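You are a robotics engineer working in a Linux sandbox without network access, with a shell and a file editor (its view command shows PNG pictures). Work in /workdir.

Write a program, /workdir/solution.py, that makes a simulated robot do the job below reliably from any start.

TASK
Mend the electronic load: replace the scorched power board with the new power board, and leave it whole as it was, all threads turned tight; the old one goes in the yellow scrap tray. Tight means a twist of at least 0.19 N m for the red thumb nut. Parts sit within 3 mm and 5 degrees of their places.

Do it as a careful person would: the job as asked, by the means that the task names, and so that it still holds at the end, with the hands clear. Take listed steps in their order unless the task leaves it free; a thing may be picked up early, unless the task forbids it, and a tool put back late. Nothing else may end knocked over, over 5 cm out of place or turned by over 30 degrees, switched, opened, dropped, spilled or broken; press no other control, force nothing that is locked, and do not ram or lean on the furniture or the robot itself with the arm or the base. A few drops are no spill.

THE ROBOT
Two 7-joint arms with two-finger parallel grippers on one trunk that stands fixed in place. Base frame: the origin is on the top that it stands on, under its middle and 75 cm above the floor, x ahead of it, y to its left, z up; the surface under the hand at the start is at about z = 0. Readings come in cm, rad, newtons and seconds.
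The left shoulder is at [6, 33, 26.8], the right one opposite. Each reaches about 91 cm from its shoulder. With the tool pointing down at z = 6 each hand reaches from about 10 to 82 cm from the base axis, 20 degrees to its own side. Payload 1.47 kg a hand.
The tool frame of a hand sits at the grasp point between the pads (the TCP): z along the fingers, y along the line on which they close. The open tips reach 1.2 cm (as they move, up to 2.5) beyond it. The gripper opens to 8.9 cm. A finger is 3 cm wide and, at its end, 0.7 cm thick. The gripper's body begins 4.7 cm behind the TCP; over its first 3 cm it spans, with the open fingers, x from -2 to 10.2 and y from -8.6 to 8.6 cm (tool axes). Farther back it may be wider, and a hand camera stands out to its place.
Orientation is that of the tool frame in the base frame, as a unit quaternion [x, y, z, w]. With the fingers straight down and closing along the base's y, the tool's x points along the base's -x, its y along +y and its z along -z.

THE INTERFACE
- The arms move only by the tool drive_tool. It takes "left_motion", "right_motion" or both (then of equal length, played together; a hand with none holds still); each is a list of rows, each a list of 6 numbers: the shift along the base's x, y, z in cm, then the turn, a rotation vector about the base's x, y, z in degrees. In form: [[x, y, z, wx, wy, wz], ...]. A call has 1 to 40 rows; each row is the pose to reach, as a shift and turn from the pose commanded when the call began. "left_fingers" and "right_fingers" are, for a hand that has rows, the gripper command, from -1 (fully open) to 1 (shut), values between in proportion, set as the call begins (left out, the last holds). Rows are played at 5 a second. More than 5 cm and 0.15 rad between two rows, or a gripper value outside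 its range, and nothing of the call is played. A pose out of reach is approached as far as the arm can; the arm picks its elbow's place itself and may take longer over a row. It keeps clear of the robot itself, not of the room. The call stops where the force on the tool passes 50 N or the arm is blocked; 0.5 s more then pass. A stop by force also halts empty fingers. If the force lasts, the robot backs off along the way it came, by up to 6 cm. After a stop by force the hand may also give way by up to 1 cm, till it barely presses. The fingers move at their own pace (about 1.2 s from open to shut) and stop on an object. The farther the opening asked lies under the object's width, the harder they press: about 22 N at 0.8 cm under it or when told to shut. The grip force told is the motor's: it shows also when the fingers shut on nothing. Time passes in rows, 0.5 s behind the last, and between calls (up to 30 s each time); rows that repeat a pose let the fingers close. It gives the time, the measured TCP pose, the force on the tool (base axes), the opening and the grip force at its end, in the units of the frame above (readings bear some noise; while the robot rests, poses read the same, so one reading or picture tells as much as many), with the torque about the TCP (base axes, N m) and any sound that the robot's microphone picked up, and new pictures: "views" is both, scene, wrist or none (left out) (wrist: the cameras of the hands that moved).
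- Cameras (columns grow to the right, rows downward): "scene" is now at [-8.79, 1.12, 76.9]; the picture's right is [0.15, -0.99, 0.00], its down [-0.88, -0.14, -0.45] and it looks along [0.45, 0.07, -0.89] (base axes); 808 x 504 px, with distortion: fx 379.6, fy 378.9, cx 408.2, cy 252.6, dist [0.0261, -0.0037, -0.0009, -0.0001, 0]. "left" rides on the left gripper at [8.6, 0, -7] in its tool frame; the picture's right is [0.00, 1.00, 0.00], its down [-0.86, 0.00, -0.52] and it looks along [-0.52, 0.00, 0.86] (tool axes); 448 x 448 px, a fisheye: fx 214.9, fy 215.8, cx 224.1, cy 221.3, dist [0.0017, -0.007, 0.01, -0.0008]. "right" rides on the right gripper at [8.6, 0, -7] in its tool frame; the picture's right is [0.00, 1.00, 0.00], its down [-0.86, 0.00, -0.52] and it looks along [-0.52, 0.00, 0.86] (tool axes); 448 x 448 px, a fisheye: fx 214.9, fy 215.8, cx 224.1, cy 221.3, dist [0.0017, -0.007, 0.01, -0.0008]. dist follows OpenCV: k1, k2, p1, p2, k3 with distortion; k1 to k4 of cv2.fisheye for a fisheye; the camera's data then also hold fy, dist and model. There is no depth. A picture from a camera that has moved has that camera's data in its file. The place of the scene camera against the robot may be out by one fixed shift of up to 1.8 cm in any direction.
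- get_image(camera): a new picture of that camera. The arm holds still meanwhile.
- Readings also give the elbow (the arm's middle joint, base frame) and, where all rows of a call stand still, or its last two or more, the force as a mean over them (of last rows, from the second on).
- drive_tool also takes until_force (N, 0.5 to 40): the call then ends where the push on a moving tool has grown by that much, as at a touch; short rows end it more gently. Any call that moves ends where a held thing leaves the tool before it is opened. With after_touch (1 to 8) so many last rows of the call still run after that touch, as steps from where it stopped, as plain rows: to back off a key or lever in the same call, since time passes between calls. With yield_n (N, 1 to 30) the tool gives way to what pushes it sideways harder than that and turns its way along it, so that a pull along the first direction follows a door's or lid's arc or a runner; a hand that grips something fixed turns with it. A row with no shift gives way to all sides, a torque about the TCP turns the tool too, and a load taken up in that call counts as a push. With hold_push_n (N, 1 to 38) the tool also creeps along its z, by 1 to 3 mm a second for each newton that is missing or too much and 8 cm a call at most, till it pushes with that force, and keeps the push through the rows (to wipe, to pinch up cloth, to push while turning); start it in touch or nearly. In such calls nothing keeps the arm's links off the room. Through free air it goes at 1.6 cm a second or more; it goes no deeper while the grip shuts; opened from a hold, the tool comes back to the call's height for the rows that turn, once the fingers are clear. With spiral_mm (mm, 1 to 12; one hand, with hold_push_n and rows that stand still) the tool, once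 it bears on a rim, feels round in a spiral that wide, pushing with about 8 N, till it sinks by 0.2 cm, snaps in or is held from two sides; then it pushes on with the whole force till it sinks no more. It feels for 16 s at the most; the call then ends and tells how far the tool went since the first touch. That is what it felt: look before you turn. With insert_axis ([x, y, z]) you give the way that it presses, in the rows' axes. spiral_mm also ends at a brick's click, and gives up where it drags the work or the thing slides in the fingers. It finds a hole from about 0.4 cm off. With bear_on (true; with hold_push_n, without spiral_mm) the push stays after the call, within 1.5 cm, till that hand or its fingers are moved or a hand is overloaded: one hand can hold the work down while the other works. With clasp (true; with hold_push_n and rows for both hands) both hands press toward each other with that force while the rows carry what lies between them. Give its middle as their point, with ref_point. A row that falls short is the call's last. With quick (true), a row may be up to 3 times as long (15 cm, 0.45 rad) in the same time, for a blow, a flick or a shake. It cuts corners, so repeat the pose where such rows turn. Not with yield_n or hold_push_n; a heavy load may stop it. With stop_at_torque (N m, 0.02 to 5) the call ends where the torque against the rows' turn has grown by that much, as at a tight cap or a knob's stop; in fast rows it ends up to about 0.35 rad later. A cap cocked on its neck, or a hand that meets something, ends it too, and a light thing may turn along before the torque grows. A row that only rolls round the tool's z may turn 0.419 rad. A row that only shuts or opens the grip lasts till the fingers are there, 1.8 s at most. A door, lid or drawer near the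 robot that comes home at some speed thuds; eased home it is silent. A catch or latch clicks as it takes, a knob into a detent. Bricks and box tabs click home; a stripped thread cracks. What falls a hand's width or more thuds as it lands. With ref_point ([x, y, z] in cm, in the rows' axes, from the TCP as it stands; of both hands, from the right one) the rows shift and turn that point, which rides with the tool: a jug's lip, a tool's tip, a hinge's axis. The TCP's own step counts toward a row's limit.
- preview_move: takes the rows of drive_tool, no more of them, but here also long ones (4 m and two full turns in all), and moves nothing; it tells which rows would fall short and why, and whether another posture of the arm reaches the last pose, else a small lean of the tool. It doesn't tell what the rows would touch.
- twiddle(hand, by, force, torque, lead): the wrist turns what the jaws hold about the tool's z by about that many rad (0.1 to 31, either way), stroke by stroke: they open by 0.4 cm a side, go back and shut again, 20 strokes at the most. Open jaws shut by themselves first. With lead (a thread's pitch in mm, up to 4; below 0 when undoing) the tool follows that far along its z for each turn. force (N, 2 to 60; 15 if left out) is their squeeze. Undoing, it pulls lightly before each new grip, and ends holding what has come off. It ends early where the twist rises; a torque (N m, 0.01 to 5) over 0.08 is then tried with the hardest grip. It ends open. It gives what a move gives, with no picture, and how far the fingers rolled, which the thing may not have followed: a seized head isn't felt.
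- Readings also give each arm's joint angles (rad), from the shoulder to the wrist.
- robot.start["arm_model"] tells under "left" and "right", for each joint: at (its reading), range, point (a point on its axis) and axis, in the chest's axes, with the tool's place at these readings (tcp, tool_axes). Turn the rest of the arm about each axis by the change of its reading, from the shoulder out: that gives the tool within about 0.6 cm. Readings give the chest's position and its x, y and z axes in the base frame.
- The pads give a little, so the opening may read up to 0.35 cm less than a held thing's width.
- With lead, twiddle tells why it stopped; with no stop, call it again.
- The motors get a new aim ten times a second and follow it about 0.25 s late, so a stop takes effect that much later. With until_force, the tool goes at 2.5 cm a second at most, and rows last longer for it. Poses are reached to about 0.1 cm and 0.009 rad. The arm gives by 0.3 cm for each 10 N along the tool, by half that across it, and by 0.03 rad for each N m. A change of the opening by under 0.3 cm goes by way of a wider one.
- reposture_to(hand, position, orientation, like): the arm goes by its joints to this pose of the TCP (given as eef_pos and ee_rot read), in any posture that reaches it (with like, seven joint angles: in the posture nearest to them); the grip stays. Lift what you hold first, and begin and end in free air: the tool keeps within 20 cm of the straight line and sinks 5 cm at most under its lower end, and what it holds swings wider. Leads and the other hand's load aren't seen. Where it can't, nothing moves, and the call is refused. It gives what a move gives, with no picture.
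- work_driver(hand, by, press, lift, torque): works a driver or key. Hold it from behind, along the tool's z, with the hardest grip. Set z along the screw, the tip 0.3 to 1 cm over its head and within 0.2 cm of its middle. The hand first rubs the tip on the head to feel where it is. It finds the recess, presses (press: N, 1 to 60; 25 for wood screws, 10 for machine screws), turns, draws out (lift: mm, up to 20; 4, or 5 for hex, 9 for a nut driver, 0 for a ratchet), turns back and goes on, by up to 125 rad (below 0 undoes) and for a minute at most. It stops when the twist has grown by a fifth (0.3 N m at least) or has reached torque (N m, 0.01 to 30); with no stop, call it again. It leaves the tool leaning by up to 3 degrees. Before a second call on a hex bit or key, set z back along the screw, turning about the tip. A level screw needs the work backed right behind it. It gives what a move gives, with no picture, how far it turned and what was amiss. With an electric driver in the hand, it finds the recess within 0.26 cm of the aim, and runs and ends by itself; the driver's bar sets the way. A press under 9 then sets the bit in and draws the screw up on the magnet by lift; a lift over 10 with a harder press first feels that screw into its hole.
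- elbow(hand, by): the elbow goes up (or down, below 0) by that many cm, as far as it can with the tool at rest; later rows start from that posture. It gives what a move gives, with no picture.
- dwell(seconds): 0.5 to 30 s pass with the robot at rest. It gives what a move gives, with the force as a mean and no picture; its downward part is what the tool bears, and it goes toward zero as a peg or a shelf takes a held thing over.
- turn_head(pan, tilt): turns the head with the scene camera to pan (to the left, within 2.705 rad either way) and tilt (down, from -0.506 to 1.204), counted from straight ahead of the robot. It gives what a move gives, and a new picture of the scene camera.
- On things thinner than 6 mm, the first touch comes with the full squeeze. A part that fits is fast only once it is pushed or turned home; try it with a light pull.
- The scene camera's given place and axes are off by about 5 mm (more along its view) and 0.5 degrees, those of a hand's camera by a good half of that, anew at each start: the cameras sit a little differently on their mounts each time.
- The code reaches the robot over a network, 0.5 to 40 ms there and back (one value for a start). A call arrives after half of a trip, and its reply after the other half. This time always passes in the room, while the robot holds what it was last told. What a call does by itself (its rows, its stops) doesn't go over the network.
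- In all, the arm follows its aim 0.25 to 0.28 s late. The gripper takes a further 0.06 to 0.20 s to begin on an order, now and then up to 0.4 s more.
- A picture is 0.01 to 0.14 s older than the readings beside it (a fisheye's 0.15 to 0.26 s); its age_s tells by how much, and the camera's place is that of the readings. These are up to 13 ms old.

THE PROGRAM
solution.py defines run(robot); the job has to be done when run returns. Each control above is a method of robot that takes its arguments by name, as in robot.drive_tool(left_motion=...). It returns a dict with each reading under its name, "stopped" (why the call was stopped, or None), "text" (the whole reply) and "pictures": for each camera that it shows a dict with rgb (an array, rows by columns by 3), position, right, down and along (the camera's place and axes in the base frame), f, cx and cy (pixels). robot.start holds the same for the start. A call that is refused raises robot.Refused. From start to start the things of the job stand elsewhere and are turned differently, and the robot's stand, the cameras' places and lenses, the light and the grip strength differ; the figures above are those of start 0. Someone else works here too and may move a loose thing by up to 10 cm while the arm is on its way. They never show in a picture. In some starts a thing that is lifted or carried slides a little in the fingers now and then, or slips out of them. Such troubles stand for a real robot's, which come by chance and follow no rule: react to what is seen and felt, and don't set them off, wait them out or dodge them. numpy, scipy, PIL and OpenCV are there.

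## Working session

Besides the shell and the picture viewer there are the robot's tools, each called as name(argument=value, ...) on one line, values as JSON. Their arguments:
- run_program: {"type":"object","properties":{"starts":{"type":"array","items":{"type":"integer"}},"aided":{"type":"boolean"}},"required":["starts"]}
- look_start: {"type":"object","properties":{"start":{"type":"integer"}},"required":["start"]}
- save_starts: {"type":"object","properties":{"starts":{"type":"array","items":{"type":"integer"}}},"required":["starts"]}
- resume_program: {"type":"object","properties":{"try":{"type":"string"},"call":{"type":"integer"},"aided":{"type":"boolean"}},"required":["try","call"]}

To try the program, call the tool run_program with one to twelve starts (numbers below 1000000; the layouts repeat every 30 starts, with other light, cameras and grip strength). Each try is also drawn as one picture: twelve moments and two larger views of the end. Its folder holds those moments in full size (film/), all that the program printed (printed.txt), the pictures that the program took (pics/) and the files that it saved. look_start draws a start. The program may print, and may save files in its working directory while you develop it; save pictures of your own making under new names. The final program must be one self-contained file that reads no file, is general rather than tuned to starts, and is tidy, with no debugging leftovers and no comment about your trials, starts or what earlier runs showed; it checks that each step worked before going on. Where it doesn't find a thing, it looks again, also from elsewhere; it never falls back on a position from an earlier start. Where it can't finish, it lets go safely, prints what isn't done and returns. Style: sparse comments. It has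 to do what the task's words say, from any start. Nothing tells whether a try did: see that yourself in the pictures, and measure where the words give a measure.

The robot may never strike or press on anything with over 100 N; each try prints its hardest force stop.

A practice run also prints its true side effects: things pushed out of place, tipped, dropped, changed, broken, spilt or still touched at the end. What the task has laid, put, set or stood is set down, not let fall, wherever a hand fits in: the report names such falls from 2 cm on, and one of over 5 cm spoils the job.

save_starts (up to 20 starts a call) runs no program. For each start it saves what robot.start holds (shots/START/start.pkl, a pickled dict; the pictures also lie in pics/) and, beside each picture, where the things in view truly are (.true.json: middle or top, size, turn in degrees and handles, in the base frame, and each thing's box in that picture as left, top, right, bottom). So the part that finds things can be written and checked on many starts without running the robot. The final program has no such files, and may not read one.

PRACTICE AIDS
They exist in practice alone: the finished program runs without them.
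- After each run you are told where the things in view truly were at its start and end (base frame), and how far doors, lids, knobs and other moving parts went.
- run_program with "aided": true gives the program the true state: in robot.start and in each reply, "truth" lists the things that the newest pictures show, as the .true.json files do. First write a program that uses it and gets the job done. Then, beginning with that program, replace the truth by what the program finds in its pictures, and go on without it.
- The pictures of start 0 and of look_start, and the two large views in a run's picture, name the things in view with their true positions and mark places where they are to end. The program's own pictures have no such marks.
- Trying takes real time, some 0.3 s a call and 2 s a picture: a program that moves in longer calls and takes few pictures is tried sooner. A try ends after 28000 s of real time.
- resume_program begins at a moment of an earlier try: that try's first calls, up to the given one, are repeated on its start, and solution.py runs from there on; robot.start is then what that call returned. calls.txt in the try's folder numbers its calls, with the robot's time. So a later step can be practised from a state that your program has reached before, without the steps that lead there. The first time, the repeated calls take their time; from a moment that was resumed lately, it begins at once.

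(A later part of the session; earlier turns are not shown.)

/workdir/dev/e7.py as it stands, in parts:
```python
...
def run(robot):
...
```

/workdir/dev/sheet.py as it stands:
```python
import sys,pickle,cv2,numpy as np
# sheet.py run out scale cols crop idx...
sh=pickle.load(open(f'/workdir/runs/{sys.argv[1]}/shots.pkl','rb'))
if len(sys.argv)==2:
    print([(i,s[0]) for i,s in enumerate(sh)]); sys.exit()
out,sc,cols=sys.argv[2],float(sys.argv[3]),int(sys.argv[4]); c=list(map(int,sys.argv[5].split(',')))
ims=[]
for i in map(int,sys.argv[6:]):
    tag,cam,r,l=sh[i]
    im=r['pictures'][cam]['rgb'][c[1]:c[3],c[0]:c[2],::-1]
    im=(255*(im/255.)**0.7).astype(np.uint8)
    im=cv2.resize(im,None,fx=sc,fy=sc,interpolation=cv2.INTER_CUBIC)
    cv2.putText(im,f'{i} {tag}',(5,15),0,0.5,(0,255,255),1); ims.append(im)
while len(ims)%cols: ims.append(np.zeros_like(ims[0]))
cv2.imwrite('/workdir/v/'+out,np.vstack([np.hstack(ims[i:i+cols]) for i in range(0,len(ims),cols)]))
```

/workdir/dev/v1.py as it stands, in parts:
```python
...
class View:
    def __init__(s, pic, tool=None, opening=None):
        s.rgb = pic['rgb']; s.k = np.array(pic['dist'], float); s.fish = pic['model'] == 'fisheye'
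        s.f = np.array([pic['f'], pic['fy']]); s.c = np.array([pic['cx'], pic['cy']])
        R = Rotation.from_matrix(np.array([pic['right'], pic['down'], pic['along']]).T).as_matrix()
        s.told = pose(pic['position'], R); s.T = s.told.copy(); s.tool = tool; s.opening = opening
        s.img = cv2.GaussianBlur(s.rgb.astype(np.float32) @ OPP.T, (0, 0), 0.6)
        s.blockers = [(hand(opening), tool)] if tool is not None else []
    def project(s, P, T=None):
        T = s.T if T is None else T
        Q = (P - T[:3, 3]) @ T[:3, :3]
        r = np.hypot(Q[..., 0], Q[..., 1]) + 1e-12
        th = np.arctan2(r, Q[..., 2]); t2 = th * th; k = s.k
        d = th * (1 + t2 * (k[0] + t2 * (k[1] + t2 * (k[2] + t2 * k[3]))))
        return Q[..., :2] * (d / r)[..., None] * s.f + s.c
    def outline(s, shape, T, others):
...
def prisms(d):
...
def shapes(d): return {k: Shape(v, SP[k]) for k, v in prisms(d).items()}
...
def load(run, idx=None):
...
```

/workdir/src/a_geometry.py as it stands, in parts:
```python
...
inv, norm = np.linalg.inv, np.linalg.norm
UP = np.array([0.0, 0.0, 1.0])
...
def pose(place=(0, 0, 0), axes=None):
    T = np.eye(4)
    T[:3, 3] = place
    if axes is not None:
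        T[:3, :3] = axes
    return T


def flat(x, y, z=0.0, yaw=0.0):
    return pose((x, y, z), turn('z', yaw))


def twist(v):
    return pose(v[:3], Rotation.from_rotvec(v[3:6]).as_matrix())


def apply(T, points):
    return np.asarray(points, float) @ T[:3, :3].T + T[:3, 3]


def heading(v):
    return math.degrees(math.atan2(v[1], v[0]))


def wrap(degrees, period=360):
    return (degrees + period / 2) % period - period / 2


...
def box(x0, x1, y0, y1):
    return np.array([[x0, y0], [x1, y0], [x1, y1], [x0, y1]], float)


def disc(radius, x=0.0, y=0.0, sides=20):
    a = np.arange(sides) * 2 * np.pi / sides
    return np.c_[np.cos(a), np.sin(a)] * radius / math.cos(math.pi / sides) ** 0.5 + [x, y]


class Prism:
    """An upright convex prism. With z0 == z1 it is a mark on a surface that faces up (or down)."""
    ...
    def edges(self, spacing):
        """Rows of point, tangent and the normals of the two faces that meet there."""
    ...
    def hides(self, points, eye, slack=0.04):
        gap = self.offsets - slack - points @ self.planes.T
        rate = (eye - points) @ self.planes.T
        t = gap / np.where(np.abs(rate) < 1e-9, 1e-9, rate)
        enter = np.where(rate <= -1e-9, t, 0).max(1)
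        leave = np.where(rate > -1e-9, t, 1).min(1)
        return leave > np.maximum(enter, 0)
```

```bash
cd /workdir; cat > dev/v3.py <<'E'
from v1 import *
d, cal = pickle.load(open('/workdir/dev/dims.pkl', 'rb')); M = shapes(d)
V = load('007_start26', [0, 1, 2, 4, 8, 9, 13, 14, 18, 19, 23, 24, 28, 29, 33, 34, 35, 36, 41, 42, 43, 44, 45, 46, 47, 52, 53, 59, 65, 71, 77])
for s in (30, 67, 103, 137, 173, 207, 226, 255, 298, 303, 344, 381): V += load(f'008_start{s}', [1, 2, 3, 4, 5, 8, 10, 11])
S = {}; tb = {}
for v in V:
    v.T = v.told @ twist(cal[v.run])
    lg = np.log(cv2.GaussianBlur(v.rgb.astype(np.float32), (0, 0), 0.8) + 12)
    F = np.dstack([lg.mean(2), lg[..., 0] - lg[..., 1], lg[..., 2] - lg[..., 1]])
    sub = F[30:330:4, 60:390:4].reshape(-1, 3); blue = sub[(sub[:, 2] - sub[:, 1] > .25) & (sub[:, 1] < 0) & (sub[:, 2] > 0)]
    t = np.median(blue, 0); tb.setdefault(v.run, []).append([*t, len(blue) / len(sub)])
    F = F - t
    for n, T, full in v.things:
        for i, p in enumerate(M[n].prisms):
            c = p.outline.mean(0); w = np.random.rand(12, 1) * .5 + .35; k = np.random.randint(len(p.outline), size=12)
            P = apply(T, np.c_[c + (p.outline[k] + p.sides[k] * np.random.rand(12, 1) - c) * w, np.full(12, p.z1 + .02)]); uv = v.project(P)
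            ok = (norm(uv - v.c, axis=1) < 215) & (uv.min(1) > 6) & (uv.max(1) < 441)
            for so, To in [(M[a].solids, b) for a, b, _ in v.things] + v.blockers:
                for q in so: ok &= ~q.hides(apply(inv(To), P), apply(inv(To), v.T[:3, 3]))
            uv = uv[ok].round().astype(int); S.setdefault(full[:8] + str(i), []).append(F[uv[:, 1], uv[:, 0]])
    P = np.c_[np.random.uniform(20, 23, 30), np.random.uniform(26, 40, 30), np.zeros(30)]
    if v.run[-3:] in ('t30', '103', '207'):
        uv = v.project(P); ok = (norm(uv - v.c, axis=1) < 200) & (uv[:, 1] < 250) & (uv.min(1) > 6) & (uv.max(1) < 441); uv = uv[ok].round().astype(int); S.setdefault('table', []).append(F[uv[:, 1], uv[:, 0]])
np.set_printoptions(precision=2)
for k in tb: print(k, np.mean(tb[k], 0), np.std(tb[k], 0))
for k in sorted(S):
    a = np.vstack(S[k])
    if len(a) > 30: print('%-10s %5d' % (k, len(a)), 'L', np.percentile(a[:, 0], [5, 50, 95]), 'u', np.percentile(a[:, 1], [5, 50, 95]), 'v', np.percentile(a[:, 2], [5, 50, 95]))
E
cd dev; python3 v3.py; cd ..; python3 dev/sheet.py 007_start26 a.png 3 4 144,200,304,360 21 22 27 61 62 6 12 79 49 50 39 40
```

```text
007_start26 [ 4.88 -0.22  0.25  0.65] [0.07 0.01 0.02 0.13]
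008_start30 [ 4.97 -0.24  0.28  0.66] [0.04 0.01 0.01 0.11]
008_start67 [ 4.74 -0.22  0.28  0.65] [0.1  0.   0.01 0.05]
008_start103 [ 4.9  -0.24  0.22  0.68] [0.04 0.01 0.01 0.09]
008_start137 [ 4.76 -0.25  0.27  0.67] [0.04 0.01 0.01 0.07]
008_start173 [ 4.84 -0.18  0.22  0.47] [0.05 0.01 0.01 0.07]
008_start207 [ 4.83 -0.25  0.3   0.5 ] [0.04 0.01 0.01 0.09]
008_start226 [ 4.86 -0.22  0.24  0.64] [0.05 0.01 0.01 0.07]
008_start255 [ 4.79 -0.25  0.26  0.61] [0.08 0.01 0.01 0.1 ]
008_start298 [ 4.84 -0.21  0.29  0.63] [0.07 0.01 0.01 0.09]
008_start303 [ 4.76 -0.23  0.26  0.61] [0.06 0.01 0.01 0.05]
008_start344 [ 4.86 -0.18  0.23  0.56] [0.08 0.   0.01 0.07]
008_start381 [ 4.66 -0.23  0.29  0.65] [0.06 0.01 0.01 0.09]
cooling 0    614 L [-1.48 -0.91 -0.31] u [0.14 0.24 0.67] v [-0.25 -0.16 -0.03]
cooling 1   1365 L [-1.91 -1.22 -0.53] u [0.07 0.16 0.22] v [-0.22 -0.11 -0.01]
cooling 2   1371 L [0.07 0.29 0.64] u [0.15 0.18 0.23] v [-0.27 -0.19 -0.15]
cooling 3   1379 L [-1.9  -1.22 -0.23] u [0.07 0.16 0.23] v [-0.23 -0.12 -0.01]
cooling 4    229 L [-0.85 -0.29 -0.01] u [0.02 0.08 0.16] v [-0.13 -0.07 -0.02]
cooling 5    152 L [-1.15 -0.41 -0.13] u [-0.01  0.09  0.16] v [-0.13 -0.07  0.04]
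electron0    407 L [-0.83 -0.26  0.06] u [0.15 0.21 0.24] v [-0.26 -0.21 -0.11]
electron1    305 L [-1.88 -1.14 -0.14] u [0.12 0.28 0.49] v [-0.56 -0.26 -0.1 ]
electron2    128 L [-0.2  -0.01  0.62] u [-0.01  0.08  0.22] v [-0.25 -0.03  0.07]
electron3    108 L [-0.23 -0.01  0.25] u [-0.06  0.01  0.18] v [-0.14  0.04  0.11]
heat sin0    144 L [-0.74  0.01  0.72] u [0.08 0.19 0.27] v [-0.24 -0.14  0.01]
heat sin1    210 L [-0.66 -0.11  0.46] u [-0.    0.14  0.19] v [-0.18 -0.09  0.06]
heat sin2    181 L [-1.02 -0.3   0.31] u [-0.01  0.08  0.17] v [-0.17 -0.07  0.03]
heat sin3    196 L [-0.84 -0.24  0.37] u [0.01 0.12 0.19] v [-0.17 -0.09  0.01]
new powe0    551 L [-0.83 -0.4   0.13] u [-0.83 -0.43  0.1 ] v [-0.83 -0.61 -0.38]
new powe1   1036 L [-0.1   0.26  0.46] u [0.25 0.36 0.4 ] v [-1.26 -1.04 -0.75]
new powe2    975 L [-0.94 -0.47 -0.13] u [-0.11  0.16  0.24] v [-0.38 -0.22 -0.1 ]
new powe3   1015 L [-0.94 -0.48 -0.19] u [-0.12  0.15  0.24] v [-0.36 -0.22 -0.12]
red thum0   2787 L [-0.73 -0.38 -0.04] u [0.87 1.22 1.38] v [-0.23 -0.11  0.01]
red thum2   2786 L [-1.8  -1.26  0.  ] u [0.31 1.5  1.78] v [-0.27 -0.1   0.04]
scorched0     40 L [-1.18 -0.76  0.09] u [0.23 0.36 0.5 ] v [-0.59 -0.32 -0.1 ]
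scorched1   1213 L [-1.2  -0.94 -0.62] u [0.24 0.27 0.3 ] v [-0.29 -0.24 -0.19]
scorched2    132 L [-0.98 -0.8  -0.66] u [0.13 0.22 0.32] v [-0.33 -0.19 -0.05]
scorched3    113 L [-0.95 -0.82 -0.54] u [0.14 0.21 0.31] v [-0.34 -0.19 -0.07]
table        227 L [0.   0.11 0.19] u [-0.04 -0.01  0.02] v [-0.03  0.01  0.05]
white sp0    358 L [-0.27  0.4   0.75] u [0.15 0.2  0.22] v [-0.24 -0.22 -0.13]
white sp1    367 L [-0.28  0.39  0.75] u [0.14 0.2  0.22] v [-0.24 -0.21 -0.12]
white sp2    335 L [-0.82 -0.38  0.21] u [0.04 0.16 0.21] v [-0.22 -0.16 -0.05]
```

View /workdir/v/a.png

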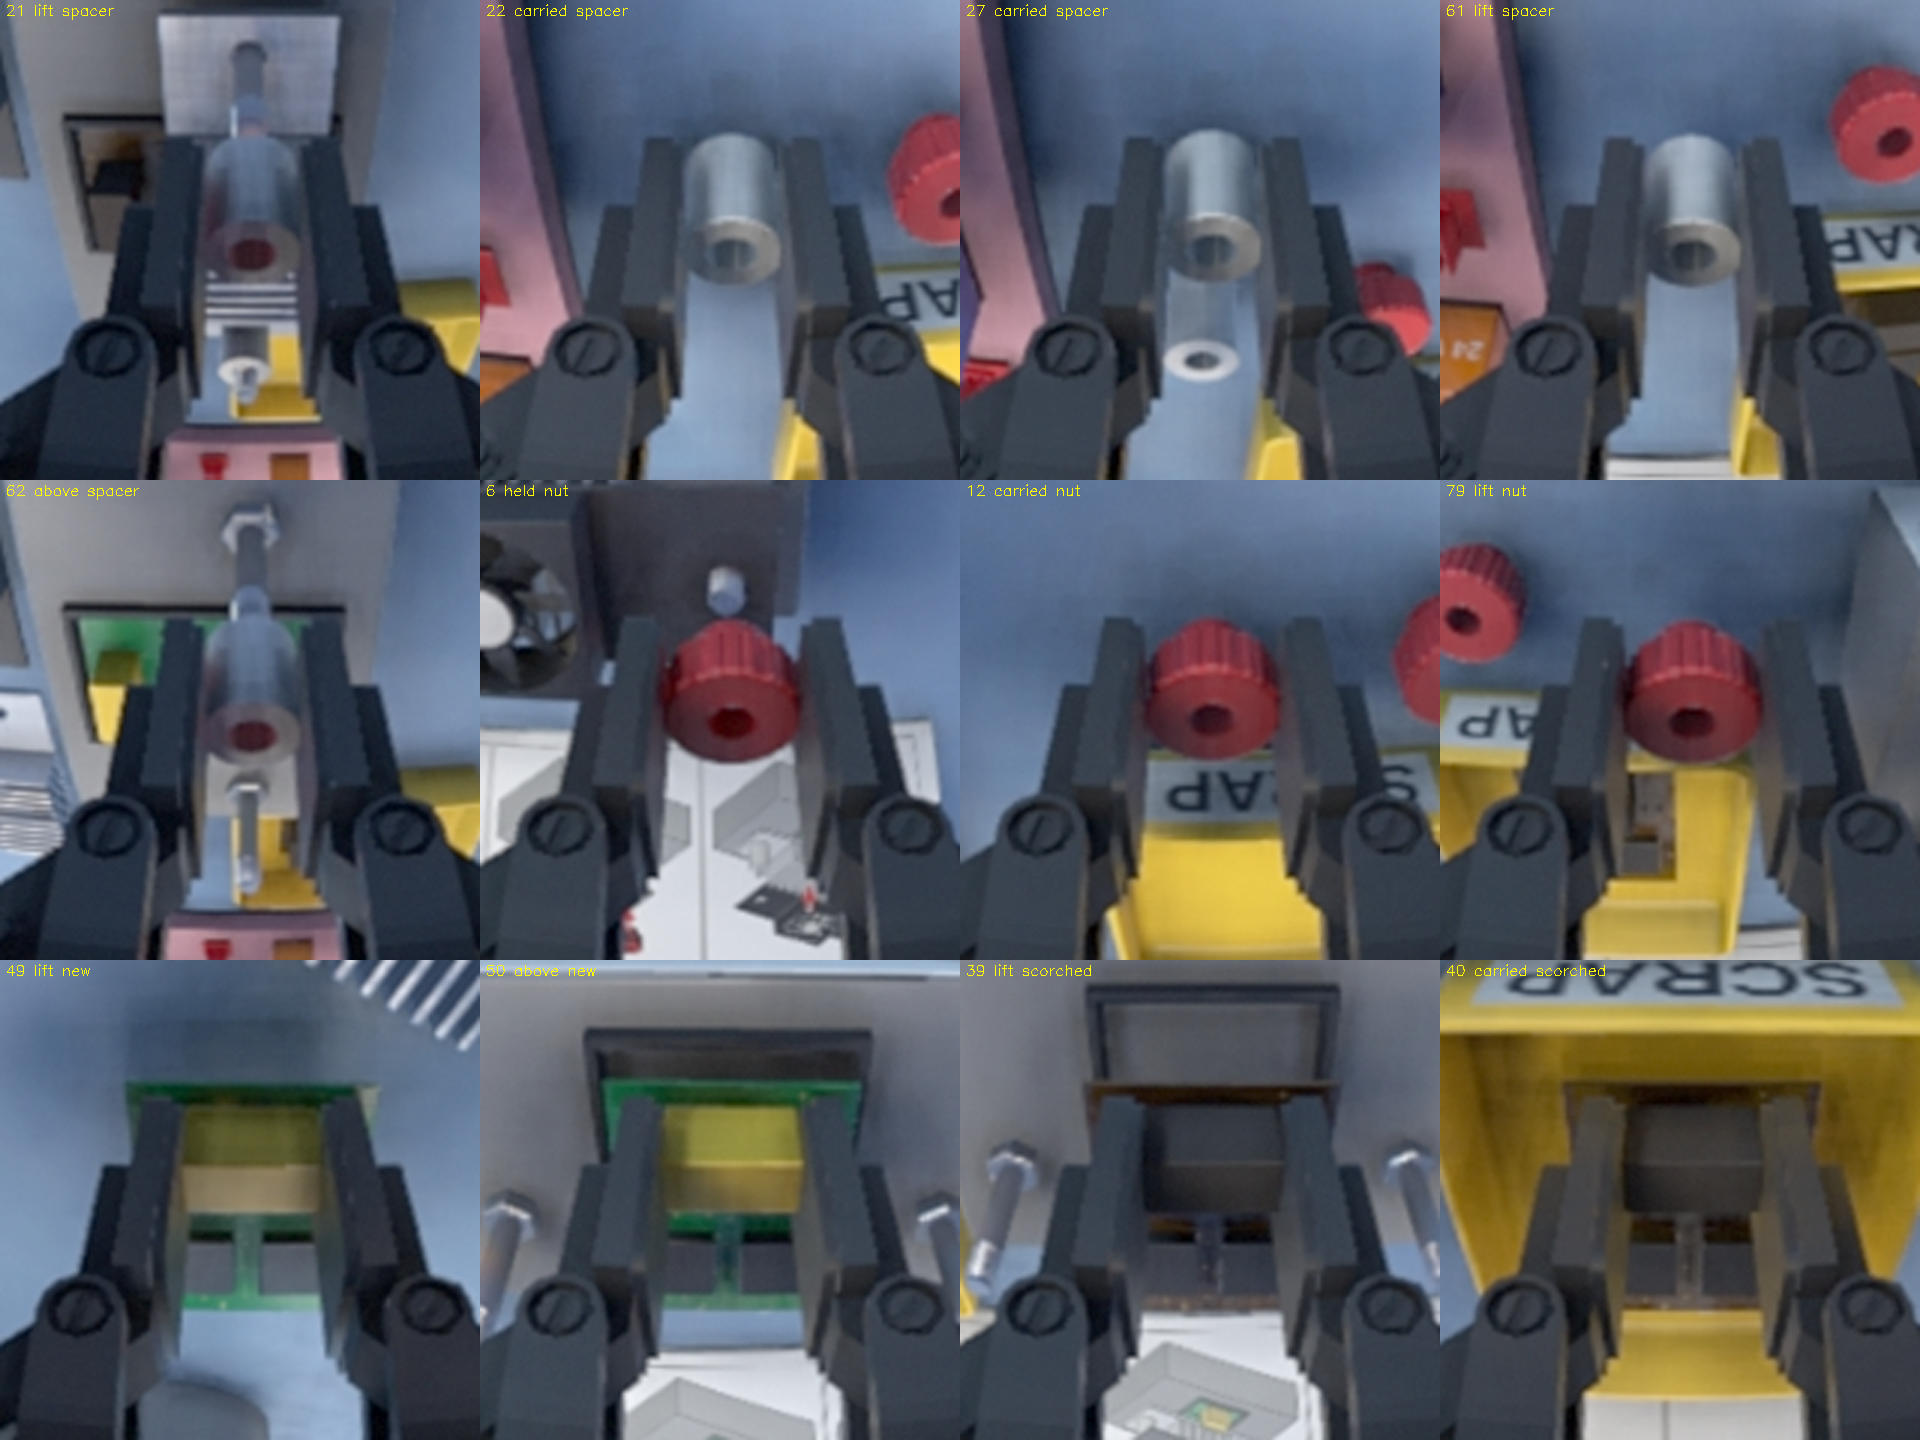

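```bash
cd /workdir; cat >> src/a_geometry.py <<'E'

    def holds(self, points, margin=0.0):
        return (points @ self.planes.T <= self.offsets + margin).all(-1)

    def corners(self):
        return np.array([[*p, z] for p in self.outline for z in (self.z0, self.z1)])

    def face(self, z, spacing, inset):
        low, high = self.outline.min(0) + inset, self.outline.max(0) - inset
        xs, ys = (np.linspace(a, b, max(2, math.ceil((b - a) / spacing) + 1)) for a, b in zip(low, high))
        points = np.array([[x, y, z] for x in xs for y in ys])
        return points[(points @ self.normals.T <= self.offsets[:-2] - inset + 0.03).all(1)]

    def moved(self, by):
        return Prism(self.outline + by[:2], self.z0 + by[2], self.z1 + by[2], self.colour, self.outlined, self.facing)


COLOURS = ('red', 'yellow', 'green', 'white', 'dark', 'grey', 'metal')
TONES = {'red': (0, 1, 0), 'yellow': (0, 0, 1), 'white': (1, 0, 0), 'black': (-1, 0, 0)}


class Shape:
    """Prisms with samples along their edges and coloured spots on their faces."""

    def __init__(self, prisms, spacing):
        self.prisms = prisms
        self.solids = [p for p in prisms if p.z1 > p.z0]
        self.corners = np.vstack([p.corners() for p in self.solids])
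        self.middle = (self.corners.min(0) + self.corners.max(0)) / 2
        self.radius = norm(self.corners - self.middle, axis=1).max()
        drawn = [(p, p.edges(spacing)) for p in prisms if p.outlined]
        self.edges = np.vstack([e for _, e in drawn])
        self.is_mark = np.concatenate([np.full(len(e), p.z0 == p.z1) for p, e in drawn])
        self.tones = np.vstack([np.tile(TONES.get(p.colour, (0, 0, 0)), (len(e), 1)) for p, e in drawn])
        spots = []
        for i, p in enumerate(prisms):
            if p.colour not in COLOURS:
                continue
            found = [[*q, *UP * p.facing] for q in p.face(p.z1, spacing * 1.5, min(0.4, spacing * 0.7))]
            if p.z1 > p.z0:
                found += [[*q, *-UP] for q in p.face(p.z0, spacing * 1.5, min(0.4, spacing * 0.7))]
            if p.z1 - p.z0 > 0.8:
                found += [[*(a + s / 2), (p.z0 + p.z1) / 2, *n] for a, s, n in zip(p.outline, p.sides, p.normals)]
            spots += [[*q, COLOURS.index(p.colour)] for q in found
                      if not any(o.holds(np.array(q[:3]), 0.12) for o in prisms[i + 1:])]
        self.spots = np.array(spots)
E
cat > src/b_parts.py <<'E'


# ---------------------------------------------------------------- the things
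# The load's frame has x from its front to its back and z up from the table.

STUDS = ((1.4, 5.6), (1.4, -5.6))
STUD_TOP = 9.2
PITCH = 0.125


def holes(z, facing=1):
    return [Prism(disc(0.45, 0, y, 10), z, z, facing=facing) for _, y in STUDS]


def board(plate, connector):
    return [Prism(box(-3.79, 3.79, -2.5, 2.5), 0, 0.13, plate),
            Prism(box(-3.29, -2.05, -1.3, 1.3), 0.13, 1.86, connector),
            Prism(box(0.37, 2.44, 0.31, 1.89), 0.13, 0.56, 'dark'),
            Prism(box(0.37, 2.44, -1.89, -0.31), 0.13, 0.56, 'dark')]


LOAD = [Prism(box(-5.39, 5.39, -7.89, 7.89), 0, 4.54, 'grey'),
        Prism(box(-4.24, 4.24, -2.94, 2.94), 4.6, 5.03, 'black'),
        *[Prism(disc(0.37, x, y, 12), 4.6, STUD_TOP, outlined=False) for x, y in STUDS]]
TRAY = [Prism(box(-6.2, 6.2, -4.7, 4.7), 0, 2.8, 'yellow')]
SINK = [Prism(box(-2.27, 2.27, -6.78, 6.78), 0, 0.49, 'metal'),
        Prism(box(-2.3, 2.3, -3.07, 3.07), 0.49, 2.6, 'metal'), *holes(0.49), *holes(0, -1)]
SPACER = [Prism(disc(0.9, sides=24), 0, 2.4, 'metal'),
          Prism(disc(0.9, sides=24), 2.4, 2.4, 'white'), Prism(disc(0.42, sides=12), 2.4, 2.4, 'black'),
          Prism(disc(0.9, sides=24), 0, 0, 'white', facing=-1), Prism(disc(0.42, sides=12), 0, 0, 'black', facing=-1)]
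FAN = [Prism(box(-2.47, 2.47, -6.78, 6.78), 0, 0.28, 'grey'), Prism(box(-2.48, 2.48, -2.48, 2.48), 0.28, 1.78, 'dark'),
       Prism(disc(2.32, sides=28), 1.78, 1.78, 'black'), Prism(disc(0.82), 1.76, 1.76, 'white'),
       *holes(0.28), *holes(0, -1)]
NUT = [Prism(disc(0.76), 0, 0.83, 'red'), Prism(disc(1.255, sides=28), 0.83, 1.94, 'red'),
       Prism(disc(0.41, sides=10), 1.94, 1.94), Prism(disc(0.41, sides=10), 0, 0, facing=-1)]


def tip_reach(opening):
    return 2.53 - 1.28 * (opening / 8.87) ** 2.9


def fingers(opening):
    tip, half = tip_reach(opening), opening / 2
    steps = ((1.55, half - 0.05, half + 0.85, tip + 0.05), (1.6, half + 0.5, half + 1.5, tip - 1.2),
             (1.7, half + 0.2, half + 2.6, tip - 3.1), (1.7, 1, 8.8, tip - 4.8))
    return [Prism(box(-x, x, *sorted((side * y0, side * y1))), -6, z) for x, y0, y1, z in steps for side in (1, -1)]


PALM = Prism(box(-3, 4.2, -7, 7), -14, -4.6)
E
cat > src/c_vision.py <<'E'


# ---------------------------------------------------------------- pictures

OPPONENTS = np.array([[1 / 3, 1 / 3, 1 / 3], [1.2, -1.2, 0], [0.7, 0.7, -1.4]], np.float32)


def ramp(value, zero, one):
    return np.clip((value - zero) / (one - zero), 0, 1)


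class View:
    """A picture with its camera, and the solids that are known to stand in the way."""

    def __init__(self, picture, mount=np.eye(4)):
        axes = Rotation.from_matrix(np.transpose([picture['right'], picture['down'], picture['along']]))
        self.told = pose(picture['position'], axes.as_matrix())
        self.camera = self.told @ mount
        self.fisheye = picture['model'] == 'fisheye'
        self.focal, self.centre = np.array([picture['f'], picture['fy']]), np.array([picture['cx'], picture['cy']])
        self.dist = picture['dist']
        self.blockers = []
        rgb = np.asarray(picture['rgb'], np.float32)
        self.size = np.array(rgb.shape[1::-1])
        self.image = cv2.GaussianBlur(rgb @ OPPONENTS.T, (0, 0), 0.6)
        self.classify(rgb)
        self.responses = None

    def classify(self, rgb):
        """Colours are judged against the blue table, which takes out the light and the colour cast."""
        logs = np.log(cv2.GaussianBlur(rgb, (0, 0), 0.7) + 12)
        light, u, v = logs.mean(2), logs[..., 0] - logs[..., 1], logs[..., 2] - logs[..., 1]
        blue = (u < -0.08) & (v > 0.1) & (light > 4)
        if blue.mean() < 0.02:
            raise Trouble('the table does not show in the picture')
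        light, u, v = (a - np.median(a[blue]) for a in (light, u, v))
        plain = ramp(abs(u + v), 0.4, 0.2) * ramp(u - v, 1.1, 0.8)
        self.table = ramp(u - v, 0.2, 0.1) * ramp(abs(u + v), 0.3, 0.15) * ramp(light, -1.2, -0.9)
        grey = plain * ramp(u - v, 0.1, 0.25)
        self.pale = grey * ramp(light, -0.2, 0)
        self.colours = np.stack([
            ramp(u + v, 0.35, 0.7) * ramp(u, 0.5, 0.8), ramp(v, -0.5, -0.7) * ramp(u, 0, 0.15) * ramp(u, 0.75, 0.6),
            ramp(u + v, -0.25, -0.45) * ramp(u, 0.25, 0.1), grey * ramp(light, -0.5, -0.1),
            ramp(light, -0.1, -0.4) * ramp(u - v, 0.05, 0.2), grey,
            plain * np.maximum(ramp(u - v, 0.05, 0.2), 0.4)])

    def project(self, points, camera=None):
        camera = self.camera if camera is None else camera
        q = (points - camera[:3, 3]) @ camera[:3, :3]
        r, k = np.hypot(q[..., 0], q[..., 1]) + 1e-12, self.dist
        if self.fisheye:
            a = np.arctan2(r, q[..., 2])
            s = np.minimum(a * a, 2)
            bent = a * (1 + s * (k[0] + s * (k[1] + s * (k[2] + s * k[3]))))
        else:
            a = np.minimum(r / np.maximum(q[..., 2], 1e-6), 2.5)
            bent = a * (1 + a * a * (k[0] + a * a * k[1]))
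        return q[..., :2] * (bent / r)[..., None] * self.focal + self.centre

    def inside(self, pixels):
        ok = ((pixels > 5) & (pixels < self.size - 6)).all(-1)
        return ok & (norm(pixels - self.centre, axis=-1) < 225) if self.fisheye else ok

    def read(self, layers, pixels, layer=None):
        x, y = np.moveaxis(np.clip(np.rint(pixels), 0, self.size - 1).astype(int), -1, 0)
        return layers[y, x] if layer is None else layers[layer, y, x]

    def unhidden(self, points, blockers):
        free = np.ones(len(points), bool)
        for solids, T in blockers:
            back = inv(T)
            local, eye = apply(back, points), apply(back, self.camera[:3, 3])
            for solid in solids:
                free &= ~solid.hides(local, eye)
        return free

    def seen(self, points, own):
        return self.inside(self.project(points)) & self.unhidden(points, own + self.blockers)

    def silhouette(self, shape, T):
        e = shape.edges
        sight = apply(inv(T), self.camera[:3, 3]) - e[:, :3]
        a, b = (sight * e[:, 6:9]).sum(1), (sight * e[:, 9:]).sum(1)
        index = np.flatnonzero(np.where(shape.is_mark, b > 0, a * b < 0))
        return index[self.unhidden(apply(T, e[index, :3]), [(shape.solids, T)])]

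    def facing(self, shape, T):
        spots = shape.spots
        sight = apply(inv(T), self.camera[:3, 3]) - spots[:, :3]
        spots = spots[(sight * spots[:, 3:6]).sum(1) > 0.3 * norm(sight, axis=1)]
        return spots[self.unhidden(apply(T, spots[:, :3]), [(shape.solids, T)])]

    def match(self, shape, T, reach):
        """For the outline in sight: its points, their pixels, outward normals, and the nearest edges' offset and strength."""
        index = self.silhouette(shape, T)
        index = index[self.seen(apply(T, shape.edges[index, :3]), [])]
        if len(index) < 6:
            return None
        e, tones = shape.edges[index], shape.tones[index]
        pixels = self.project(apply(T, e[:, :3]))
        along = self.project(apply(T, e[:, :3] + 0.01 * e[:, 3:6])) - pixels
        along /= norm(along, axis=1)[:, None] + 1e-12
        out = self.project(apply(T, e[:, :3] + 0.01 * (e[:, 6:9] + e[:, 9:] * ~shape.is_mark[index, None]))) - pixels
        normals = along[:, ::-1] * [1, -1]
        normals *= np.sign((normals * out).sum(1))[:, None]
        t = np.arange(-reach - 1, reach + 1.01, 0.5)
        grids = [(pixels + s * along)[:, None] + t[:, None] * normals[:, None] for s in (-1, 0, 1)]
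        profile = np.mean([cv2.remap(self.image, g.astype(np.float32), None, cv2.INTER_CUBIC) for g in grids], 0)
        step = profile[:, :-2] - profile[:, 2:]
        g = np.where(tones.any(1)[:, None], np.maximum((step * tones[:, None]).sum(2), 0), norm(step, axis=2))
        t, left, mid, right = t[2:-2], g[:, :-2], g[:, 1:-1], g[:, 2:]
        merit = np.where((mid >= left) & (mid > right), np.sqrt(mid) * np.exp(-0.5 * (t / (0.6 * reach)) ** 2), 0)
        best = np.arange(len(e)), merit.argmax(1)
        a, b, c, found = left[best], mid[best], right[best], merit[best] > 0
        offsets = t[best[1]] + 0.25 * (a - c) / np.minimum(a - 2 * b + c, -1e-9)
        return e[:, :3], pixels, normals, np.where(found, offsets, 0), np.where(found, b, 0)

    def support(self, shape, T):
        """How much of the outline lies on edges, from 0 to 1."""
        found = self.match(shape, T, 2)
        if found is None:
            return 0.0
        *_, offsets, strength = found
        return (ramp(strength, 2, 7) * ramp(abs(offsets), 1.4, 0.6)).sum() / (len(offsets) + 4)

    def likeness(self, shape, T):
        """How well both outline and colours agree with the picture, from 0 to 1."""
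        spots = self.facing(shape, T)
        spots = spots[self.seen(apply(T, spots[:, :3]), [])]
        if len(spots) < 2:
            return 0.0
        kinds = spots[:, 6].astype(int)
        agree = self.read(self.colours, self.project(apply(T, spots[:, :3])), kinds)
        return self.support(shape, T) * np.mean([agree[kinds == k].mean() for k in set(kinds)]) ** 0.7

    def edge_responses(self):
        if self.responses is None:
            gx, gy = (cv2.Sobel(self.image, cv2.CV_32F, *d, scale=1 / 8) for d in ((1, 0), (0, 1)))
            xx, yy, xy = (gx * gx).sum(2), (gy * gy).sum(2), (gx * gy).sum(2)
            angle, strength = 0.5 * np.arctan2(2 * xy, xx - yy), ramp(np.hypot(xx - yy, 2 * xy) ** 0.5, 2, 10)
            bins = [np.float32(strength * np.cos(angle - k * np.pi / 8) ** 10) for k in range(8)]
            self.responses = np.stack([cv2.GaussianBlur(cv2.dilate(b, np.ones((3, 3))), (0, 0), 1.2) for b in bins])
        return self.responses

    def guesses(self, shape, rests, centre, radius, ground=None, count=6):
        """Likely poses of a shape in one of the given rests, within a radius of a place."""
        step = 2.5 * norm(self.camera[:3, 3] - [*centre[:2], 0]) / self.focal[0]
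        ticks = np.arange(-math.ceil(radius / step), math.ceil(radius / step) + 1) * step
        grid = np.array([[x, y, 0] for x in ticks for y in ticks if math.hypot(x, y) <= radius + step / 2])
        grid += [*centre[:2], 0]
        if ground is not None:
            grid[:, 2] = ground(grid)
        sight = grid + [0, 0, rests[0][2, 3] + shape.middle[2]]
        grid = grid[self.inside(self.project(sight)) & (self.read(self.table, self.project(sight)) < 1.1)]
        if not len(grid):
            return []
        ranked = []
        for rest in rests:
            T = pose(grid.mean(0)) @ rest
            spots = self.facing(shape, T)
            if not len(spots):
                continue
            kinds = spots[:, 6].astype(int)
            colour = 0
            for k in set(kinds):
                some = spots[kinds == k, :3]
                some = some[np.linspace(0, len(some) - 1, min(len(some), 7)).astype(int)]
                colour += self.read(self.colours[k], self.project(grid[:, None] + apply(rest, some))).mean(1)
            colour /= len(set(kinds))
            keep = np.argsort(-colour)[:600]
            keep = keep[colour[keep] > 0.3]
            if not len(keep):
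                continue
            e = shape.edges[self.silhouette(shape, pose(grid[keep].mean(0)) @ rest)]
            e = e[np.linspace(0, len(e) - 1, min(len(e), 60)).astype(int)]
            points = grid[keep, None] + apply(rest, e[:, :3])
            pixels = self.project(points)
            along = self.project(points + 0.05 * e[:, 3:6] @ rest[:3, :3].T) - pixels
            bins = np.rint(np.arctan2(along[..., 0], -along[..., 1]) * 8 / np.pi).astype(int) % 8
            merit = (self.read(self.edge_responses(), pixels, bins) * self.inside(pixels)).mean(1) * colour[keep]
            ranked += [(merit[i], pose(grid[keep[i]]) @ rest) for i in np.argsort(-merit)[:25]]
        chosen, probes = [], shape.corners[::max(1, len(shape.corners) // 12)]
        for _, T in sorted(ranked, key=lambda r: -r[0]):
            if len(chosen) < count and all(abs(apply(T, probes) - apply(C, probes)).max() > 2.5 * step for C in chosen):
                chosen.append(T)
        return chosen


def solve(jacobian, offsets, strength, reach, now, spread):
    """One robust step for parameters that stand at `now` and are expected within `spread` of zero."""
    prior, step = (0.6 / np.asarray(spread)) ** 2, np.zeros(len(now))
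    for scale in (2, 1.5, 1, 1, 1):
        w = ramp(strength, 0, 12) ** 2 / (1 + ((jacobian @ step - offsets) / (0.25 * scale * reach ** 0.7)) ** 2)
        step = np.linalg.solve(jacobian.T @ (jacobian * w[:, None]) + np.diag(prior), jacobian.T @ (w * offsets) - prior * now)
    return now + step


def refine(views, shape, T, spread, frame=None, reaches=(5, 3, 2, 2)):
    """Fit a pose to the pictures. `spread` is its freedom (cm, rad) along and about the axes of `frame`."""
    frame = pose(apply(T, shape.middle)) if frame is None else frame
    local, x = inv(frame) @ T, np.zeros(6)
    for reach in reaches:
        rows = []
        for view in views:
            found = view.match(shape, frame @ twist(x) @ local, reach)
            if found is not None:
                points, pixels, normals, offsets, strength = found
                moved = [view.project(apply(frame @ twist(x + d) @ local, points)) for d in np.eye(6) * 1e-5]
                rows.append(np.c_[((np.array(moved) - pixels) * normals).sum(2).T / 1e-5, offsets, strength])
        if not rows:
            break
        rows = np.vstack(rows)
        x = solve(rows[:, :6], rows[:, 6], rows[:, 7], reach, x, spread)
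    return frame @ twist(x) @ local


def calibrate(views, shape, poses):
    """The error of the hand camera's mount and the shape's one true pose, from its apparent pose in each view."""
    marks = [view.match(shape, T, 2) for view, T in zip(views, poses)]

    def misfit(x):
        T, mount = poses[0] @ flat(x[6], x[7], -poses[0][2, 3], x[8]), twist(x[:6])
        return np.concatenate([((view.project(apply(T, points), view.told @ mount) - pixels) * normals).sum(1) - offsets
                               for view, (points, pixels, normals, offsets, _) in zip(views, marks)])

    weights = ramp(np.concatenate([m[4] for m in marks]), 0, 12)
    x = least_squares(lambda x: misfit(x) * weights, np.zeros(9), loss='soft_l1', f_scale=0.5).x
    return twist(x[:6]), poses[0] @ flat(x[6], x[7], -poses[0][2, 3], x[8])


ON_TABLE = (1.5, 1.5, 1e-4, 1e-5, 1e-5, 0.2)
LEVEL = (1.0, 1.0, 1.0, 1e-5, 1e-5, 0.1)
E
cat > dev/t1.py <<'E'
import pickle, glob, sys, time
class Trouble(Exception): pass
for f in 'a_geometry b_parts c_vision'.split(): exec(open(f'/workdir/src/{f}.py').read())
np.set_printoptions(precision=2, suppress=True, linewidth=200)
whole = Shape(LOAD + [p.moved(np.array(o)) for ps, o in ((SINK[:2], (1.4, 0, 5.2)), (FAN[:4], (1.4, 0, 8.1)), (NUT[:3], (1.4, 5.6, 8.4)), (NUT[:3], (1.4, -5.6, 8.4))) for p in ps], 0.6)
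tray = Shape(TRAY, 0.8); new = Shape(board('green', 'yellow'), 0.4)
def spins(step, period=360): return [flat(0, 0, 0, a) for a in np.arange(0, period, step)]
def best(view, shape, rests, centre, radius, spread=ON_TABLE, count=6):
    out = []
    for T in view.guesses(shape, rests, centre, radius, count=count):
        T = refine([view], shape, T, spread); out.append((view.likeness(shape, T), T))
    return sorted(out, key=lambda a: -a[0])
def hview(s, mount=np.eye(4)):
    tag, cam, r, l = s; v = View(r['pictures'][cam], mount); v.tool = pose(l['right_eef_pos'], Rotation.from_quat(l['right_ee_rot']).as_matrix())
    v.blockers = [(fingers(l['right_opening']) + [PALM], v.tool)]; v.truth = r['truth']; return v
if __name__ == '__main__':
  for run in sorted(glob.glob('/workdir/runs/008*')) + sorted(glob.glob('/workdir/runs/010*')):
    sh = pickle.load(open(run + '/shots.pkl', 'rb')); v = View(sh[0][2]['pictures']['scene']); tr = {t['name']: t for t in sh[0][2]['truth']}
    o = run[-12:]; t0 = time.time()
    for shape, rests, name, off in ((whole, spins(8), 'cooling fan', (-1.4, 0)), (tray, spins(10, 180), 'scrap', (0, 0)), (new, spins(12), 'new power board', (0, 0))):
        b = best(v, shape, rests, (26, 14), 32)
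        if name not in tr or not b: o += ' none'; continue
        c = np.array(tr[name].get('centre', tr[name].get('top'))[:2]) + off
        T = b[0][1]; other = [s for s, U in b if norm(U[:2, 3] - T[:2, 3]) > 2 or abs(wrap(heading(U[:, 0]) - heading(T[:, 0]), 180 if shape is tray else 360)) > 20]
        o += ' | %.2f (%.2f) %s %5.1f' % (b[0][0], max(other + [0]), T[:2, 3] - c, wrap(heading(T[:, 0]) - tr[name]['yaw'] - 90, 180 if shape is tray else 360))
    print(o, '%.1fs' % (time.time() - t0))
E
python3 dev/t1.py
```

```text
008_start103 | 0.74 (0.62) [-1.43 -0.72]   0.5 | 0.77 (0.34) [-1.51 -0.37]   0.1 | 0.79 (0.31) [-0.76 -0.52]   1.4 5.2s
008_start137 | 0.82 (0.62) [-0.71  0.15]   0.1 | 0.77 (0.33) [-0.88  0.44]   0.1 | 0.89 (0.36) [-0.28  0.19]   0.2 4.6s
008_start173 | 0.76 (0.68) [-0.28 -0.21]   0.6 | 0.69 (0.42) [ 0.75 -0.11]   0.5 | 0.85 (0.33) [ 0.11 -0.26]   1.1 3.4s
008_start207 | 0.79 (0.70) [-1.11  0.42]   0.0 | 0.49 (0.00) [-0.2  0.5]   1.4 | 0.95 (0.33) [-1.11  0.9 ]   0.1 4.2s
008_start226 | 0.85 (0.66) [-0.83 -0.32]   0.6 | 0.75 (0.47) [-0.47 -0.13]   0.5 | 0.91 (0.34) [-0.6  -0.25]   0.4 4.1s
008_start255 | 0.86 (0.63) [ 0.09 -0.05]  -0.4 | 0.79 (0.35) [-0.17  0.22]   0.3 | 0.93 (0.38) [0.37 0.21]  -0.2 4.4s
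008_start298 | 0.84 (0.60) [-0.76 -0.22]   0.2 | 0.78 (0.00) [-0.95 -0.03]   0.1 | 0.83 (0.25) [-0.46 -0.11]   0.3 4.8s
/008_start30 | 0.79 (0.66) [ 0.81 -0.54]  -0.0 | 0.86 (0.00) [ 0.79 -0.52]  -0.1 | 0.87 (0.22) [ 0.78 -0.43]   0.1 3.4s
008_start303 | 0.86 (0.66) [-0.48 -0.6 ]   0.3 | 0.80 (0.00) [-0.23 -0.58]  -0.4 | 0.89 (0.22) [-0.39 -0.51]   1.0 4.9s
008_start344 | 0.80 (0.68) [-0.44 -0.96]   0.6 | 0.68 (0.55) [ 0.27 -0.85]   0.3 | 0.91 (0.42) [-0.31 -0.82]  -0.5 3.4s
008_start381 | 0.66 (0.56) [-1.39 -0.5 ]   0.3 | 0.73 (0.33) [-1.81  0.04]  -0.5 | 0.80 (0.27) [-0.53 -0.29]  -0.5 3.8s
/008_start67 | 0.84 (0.63) [-0.45 -0.6 ]  -0.1 | 0.69 (0.40) [-0.28 -0.19]  -0.5 | 0.88 (0.34) [-0.18 -0.51]  -0.2 3.8s
/010_start12 | 0.84 (0.64) [-0.3  -0.03]   0.2 | 0.84 (0.35) [-0.3  -0.03]  -0.1 | 0.93 (0.36) [-0.28 -0.  ]  -0.5 5.0s
010_start137 | 0.84 (0.62) [-0.69  0.15]   0.3 | 0.77 (0.33) [-0.87  0.44]   0.1 | 0.89 (0.36) [-0.28  0.19]   0.1 3.7s
010_start226 | 0.87 (0.69) [-0.81 -0.33]   0.5 | 0.77 (0.49) [-0.48 -0.13]   0.5 | 0.92 (0.35) [-0.6  -0.25]   0.3 4.0s
010_start298 | 0.84 (0.61) [-0.76 -0.21]   0.1 | 0.78 (0.00) [-0.97 -0.03]   0.1 | 0.84 (0.29) [-0.45 -0.11]   0.2 4.8s
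/010_start67 | 0.83 (0.62) [-0.44 -0.62]  -0.2 | 0.69 (0.39) [-0.3  -0.19]  -0.7 | 0.89 (0.35) [-0.17 -0.52]  -0.1 3.7s
s/010_start8 | 0.80 (0.65) [-0.58 -0.14]   0.5 | 0.60 (0.00) [-0.63  0.16]   0.3 | 0.93 (0.36) [-0.4  -0.22]   0.0 4.5s
```

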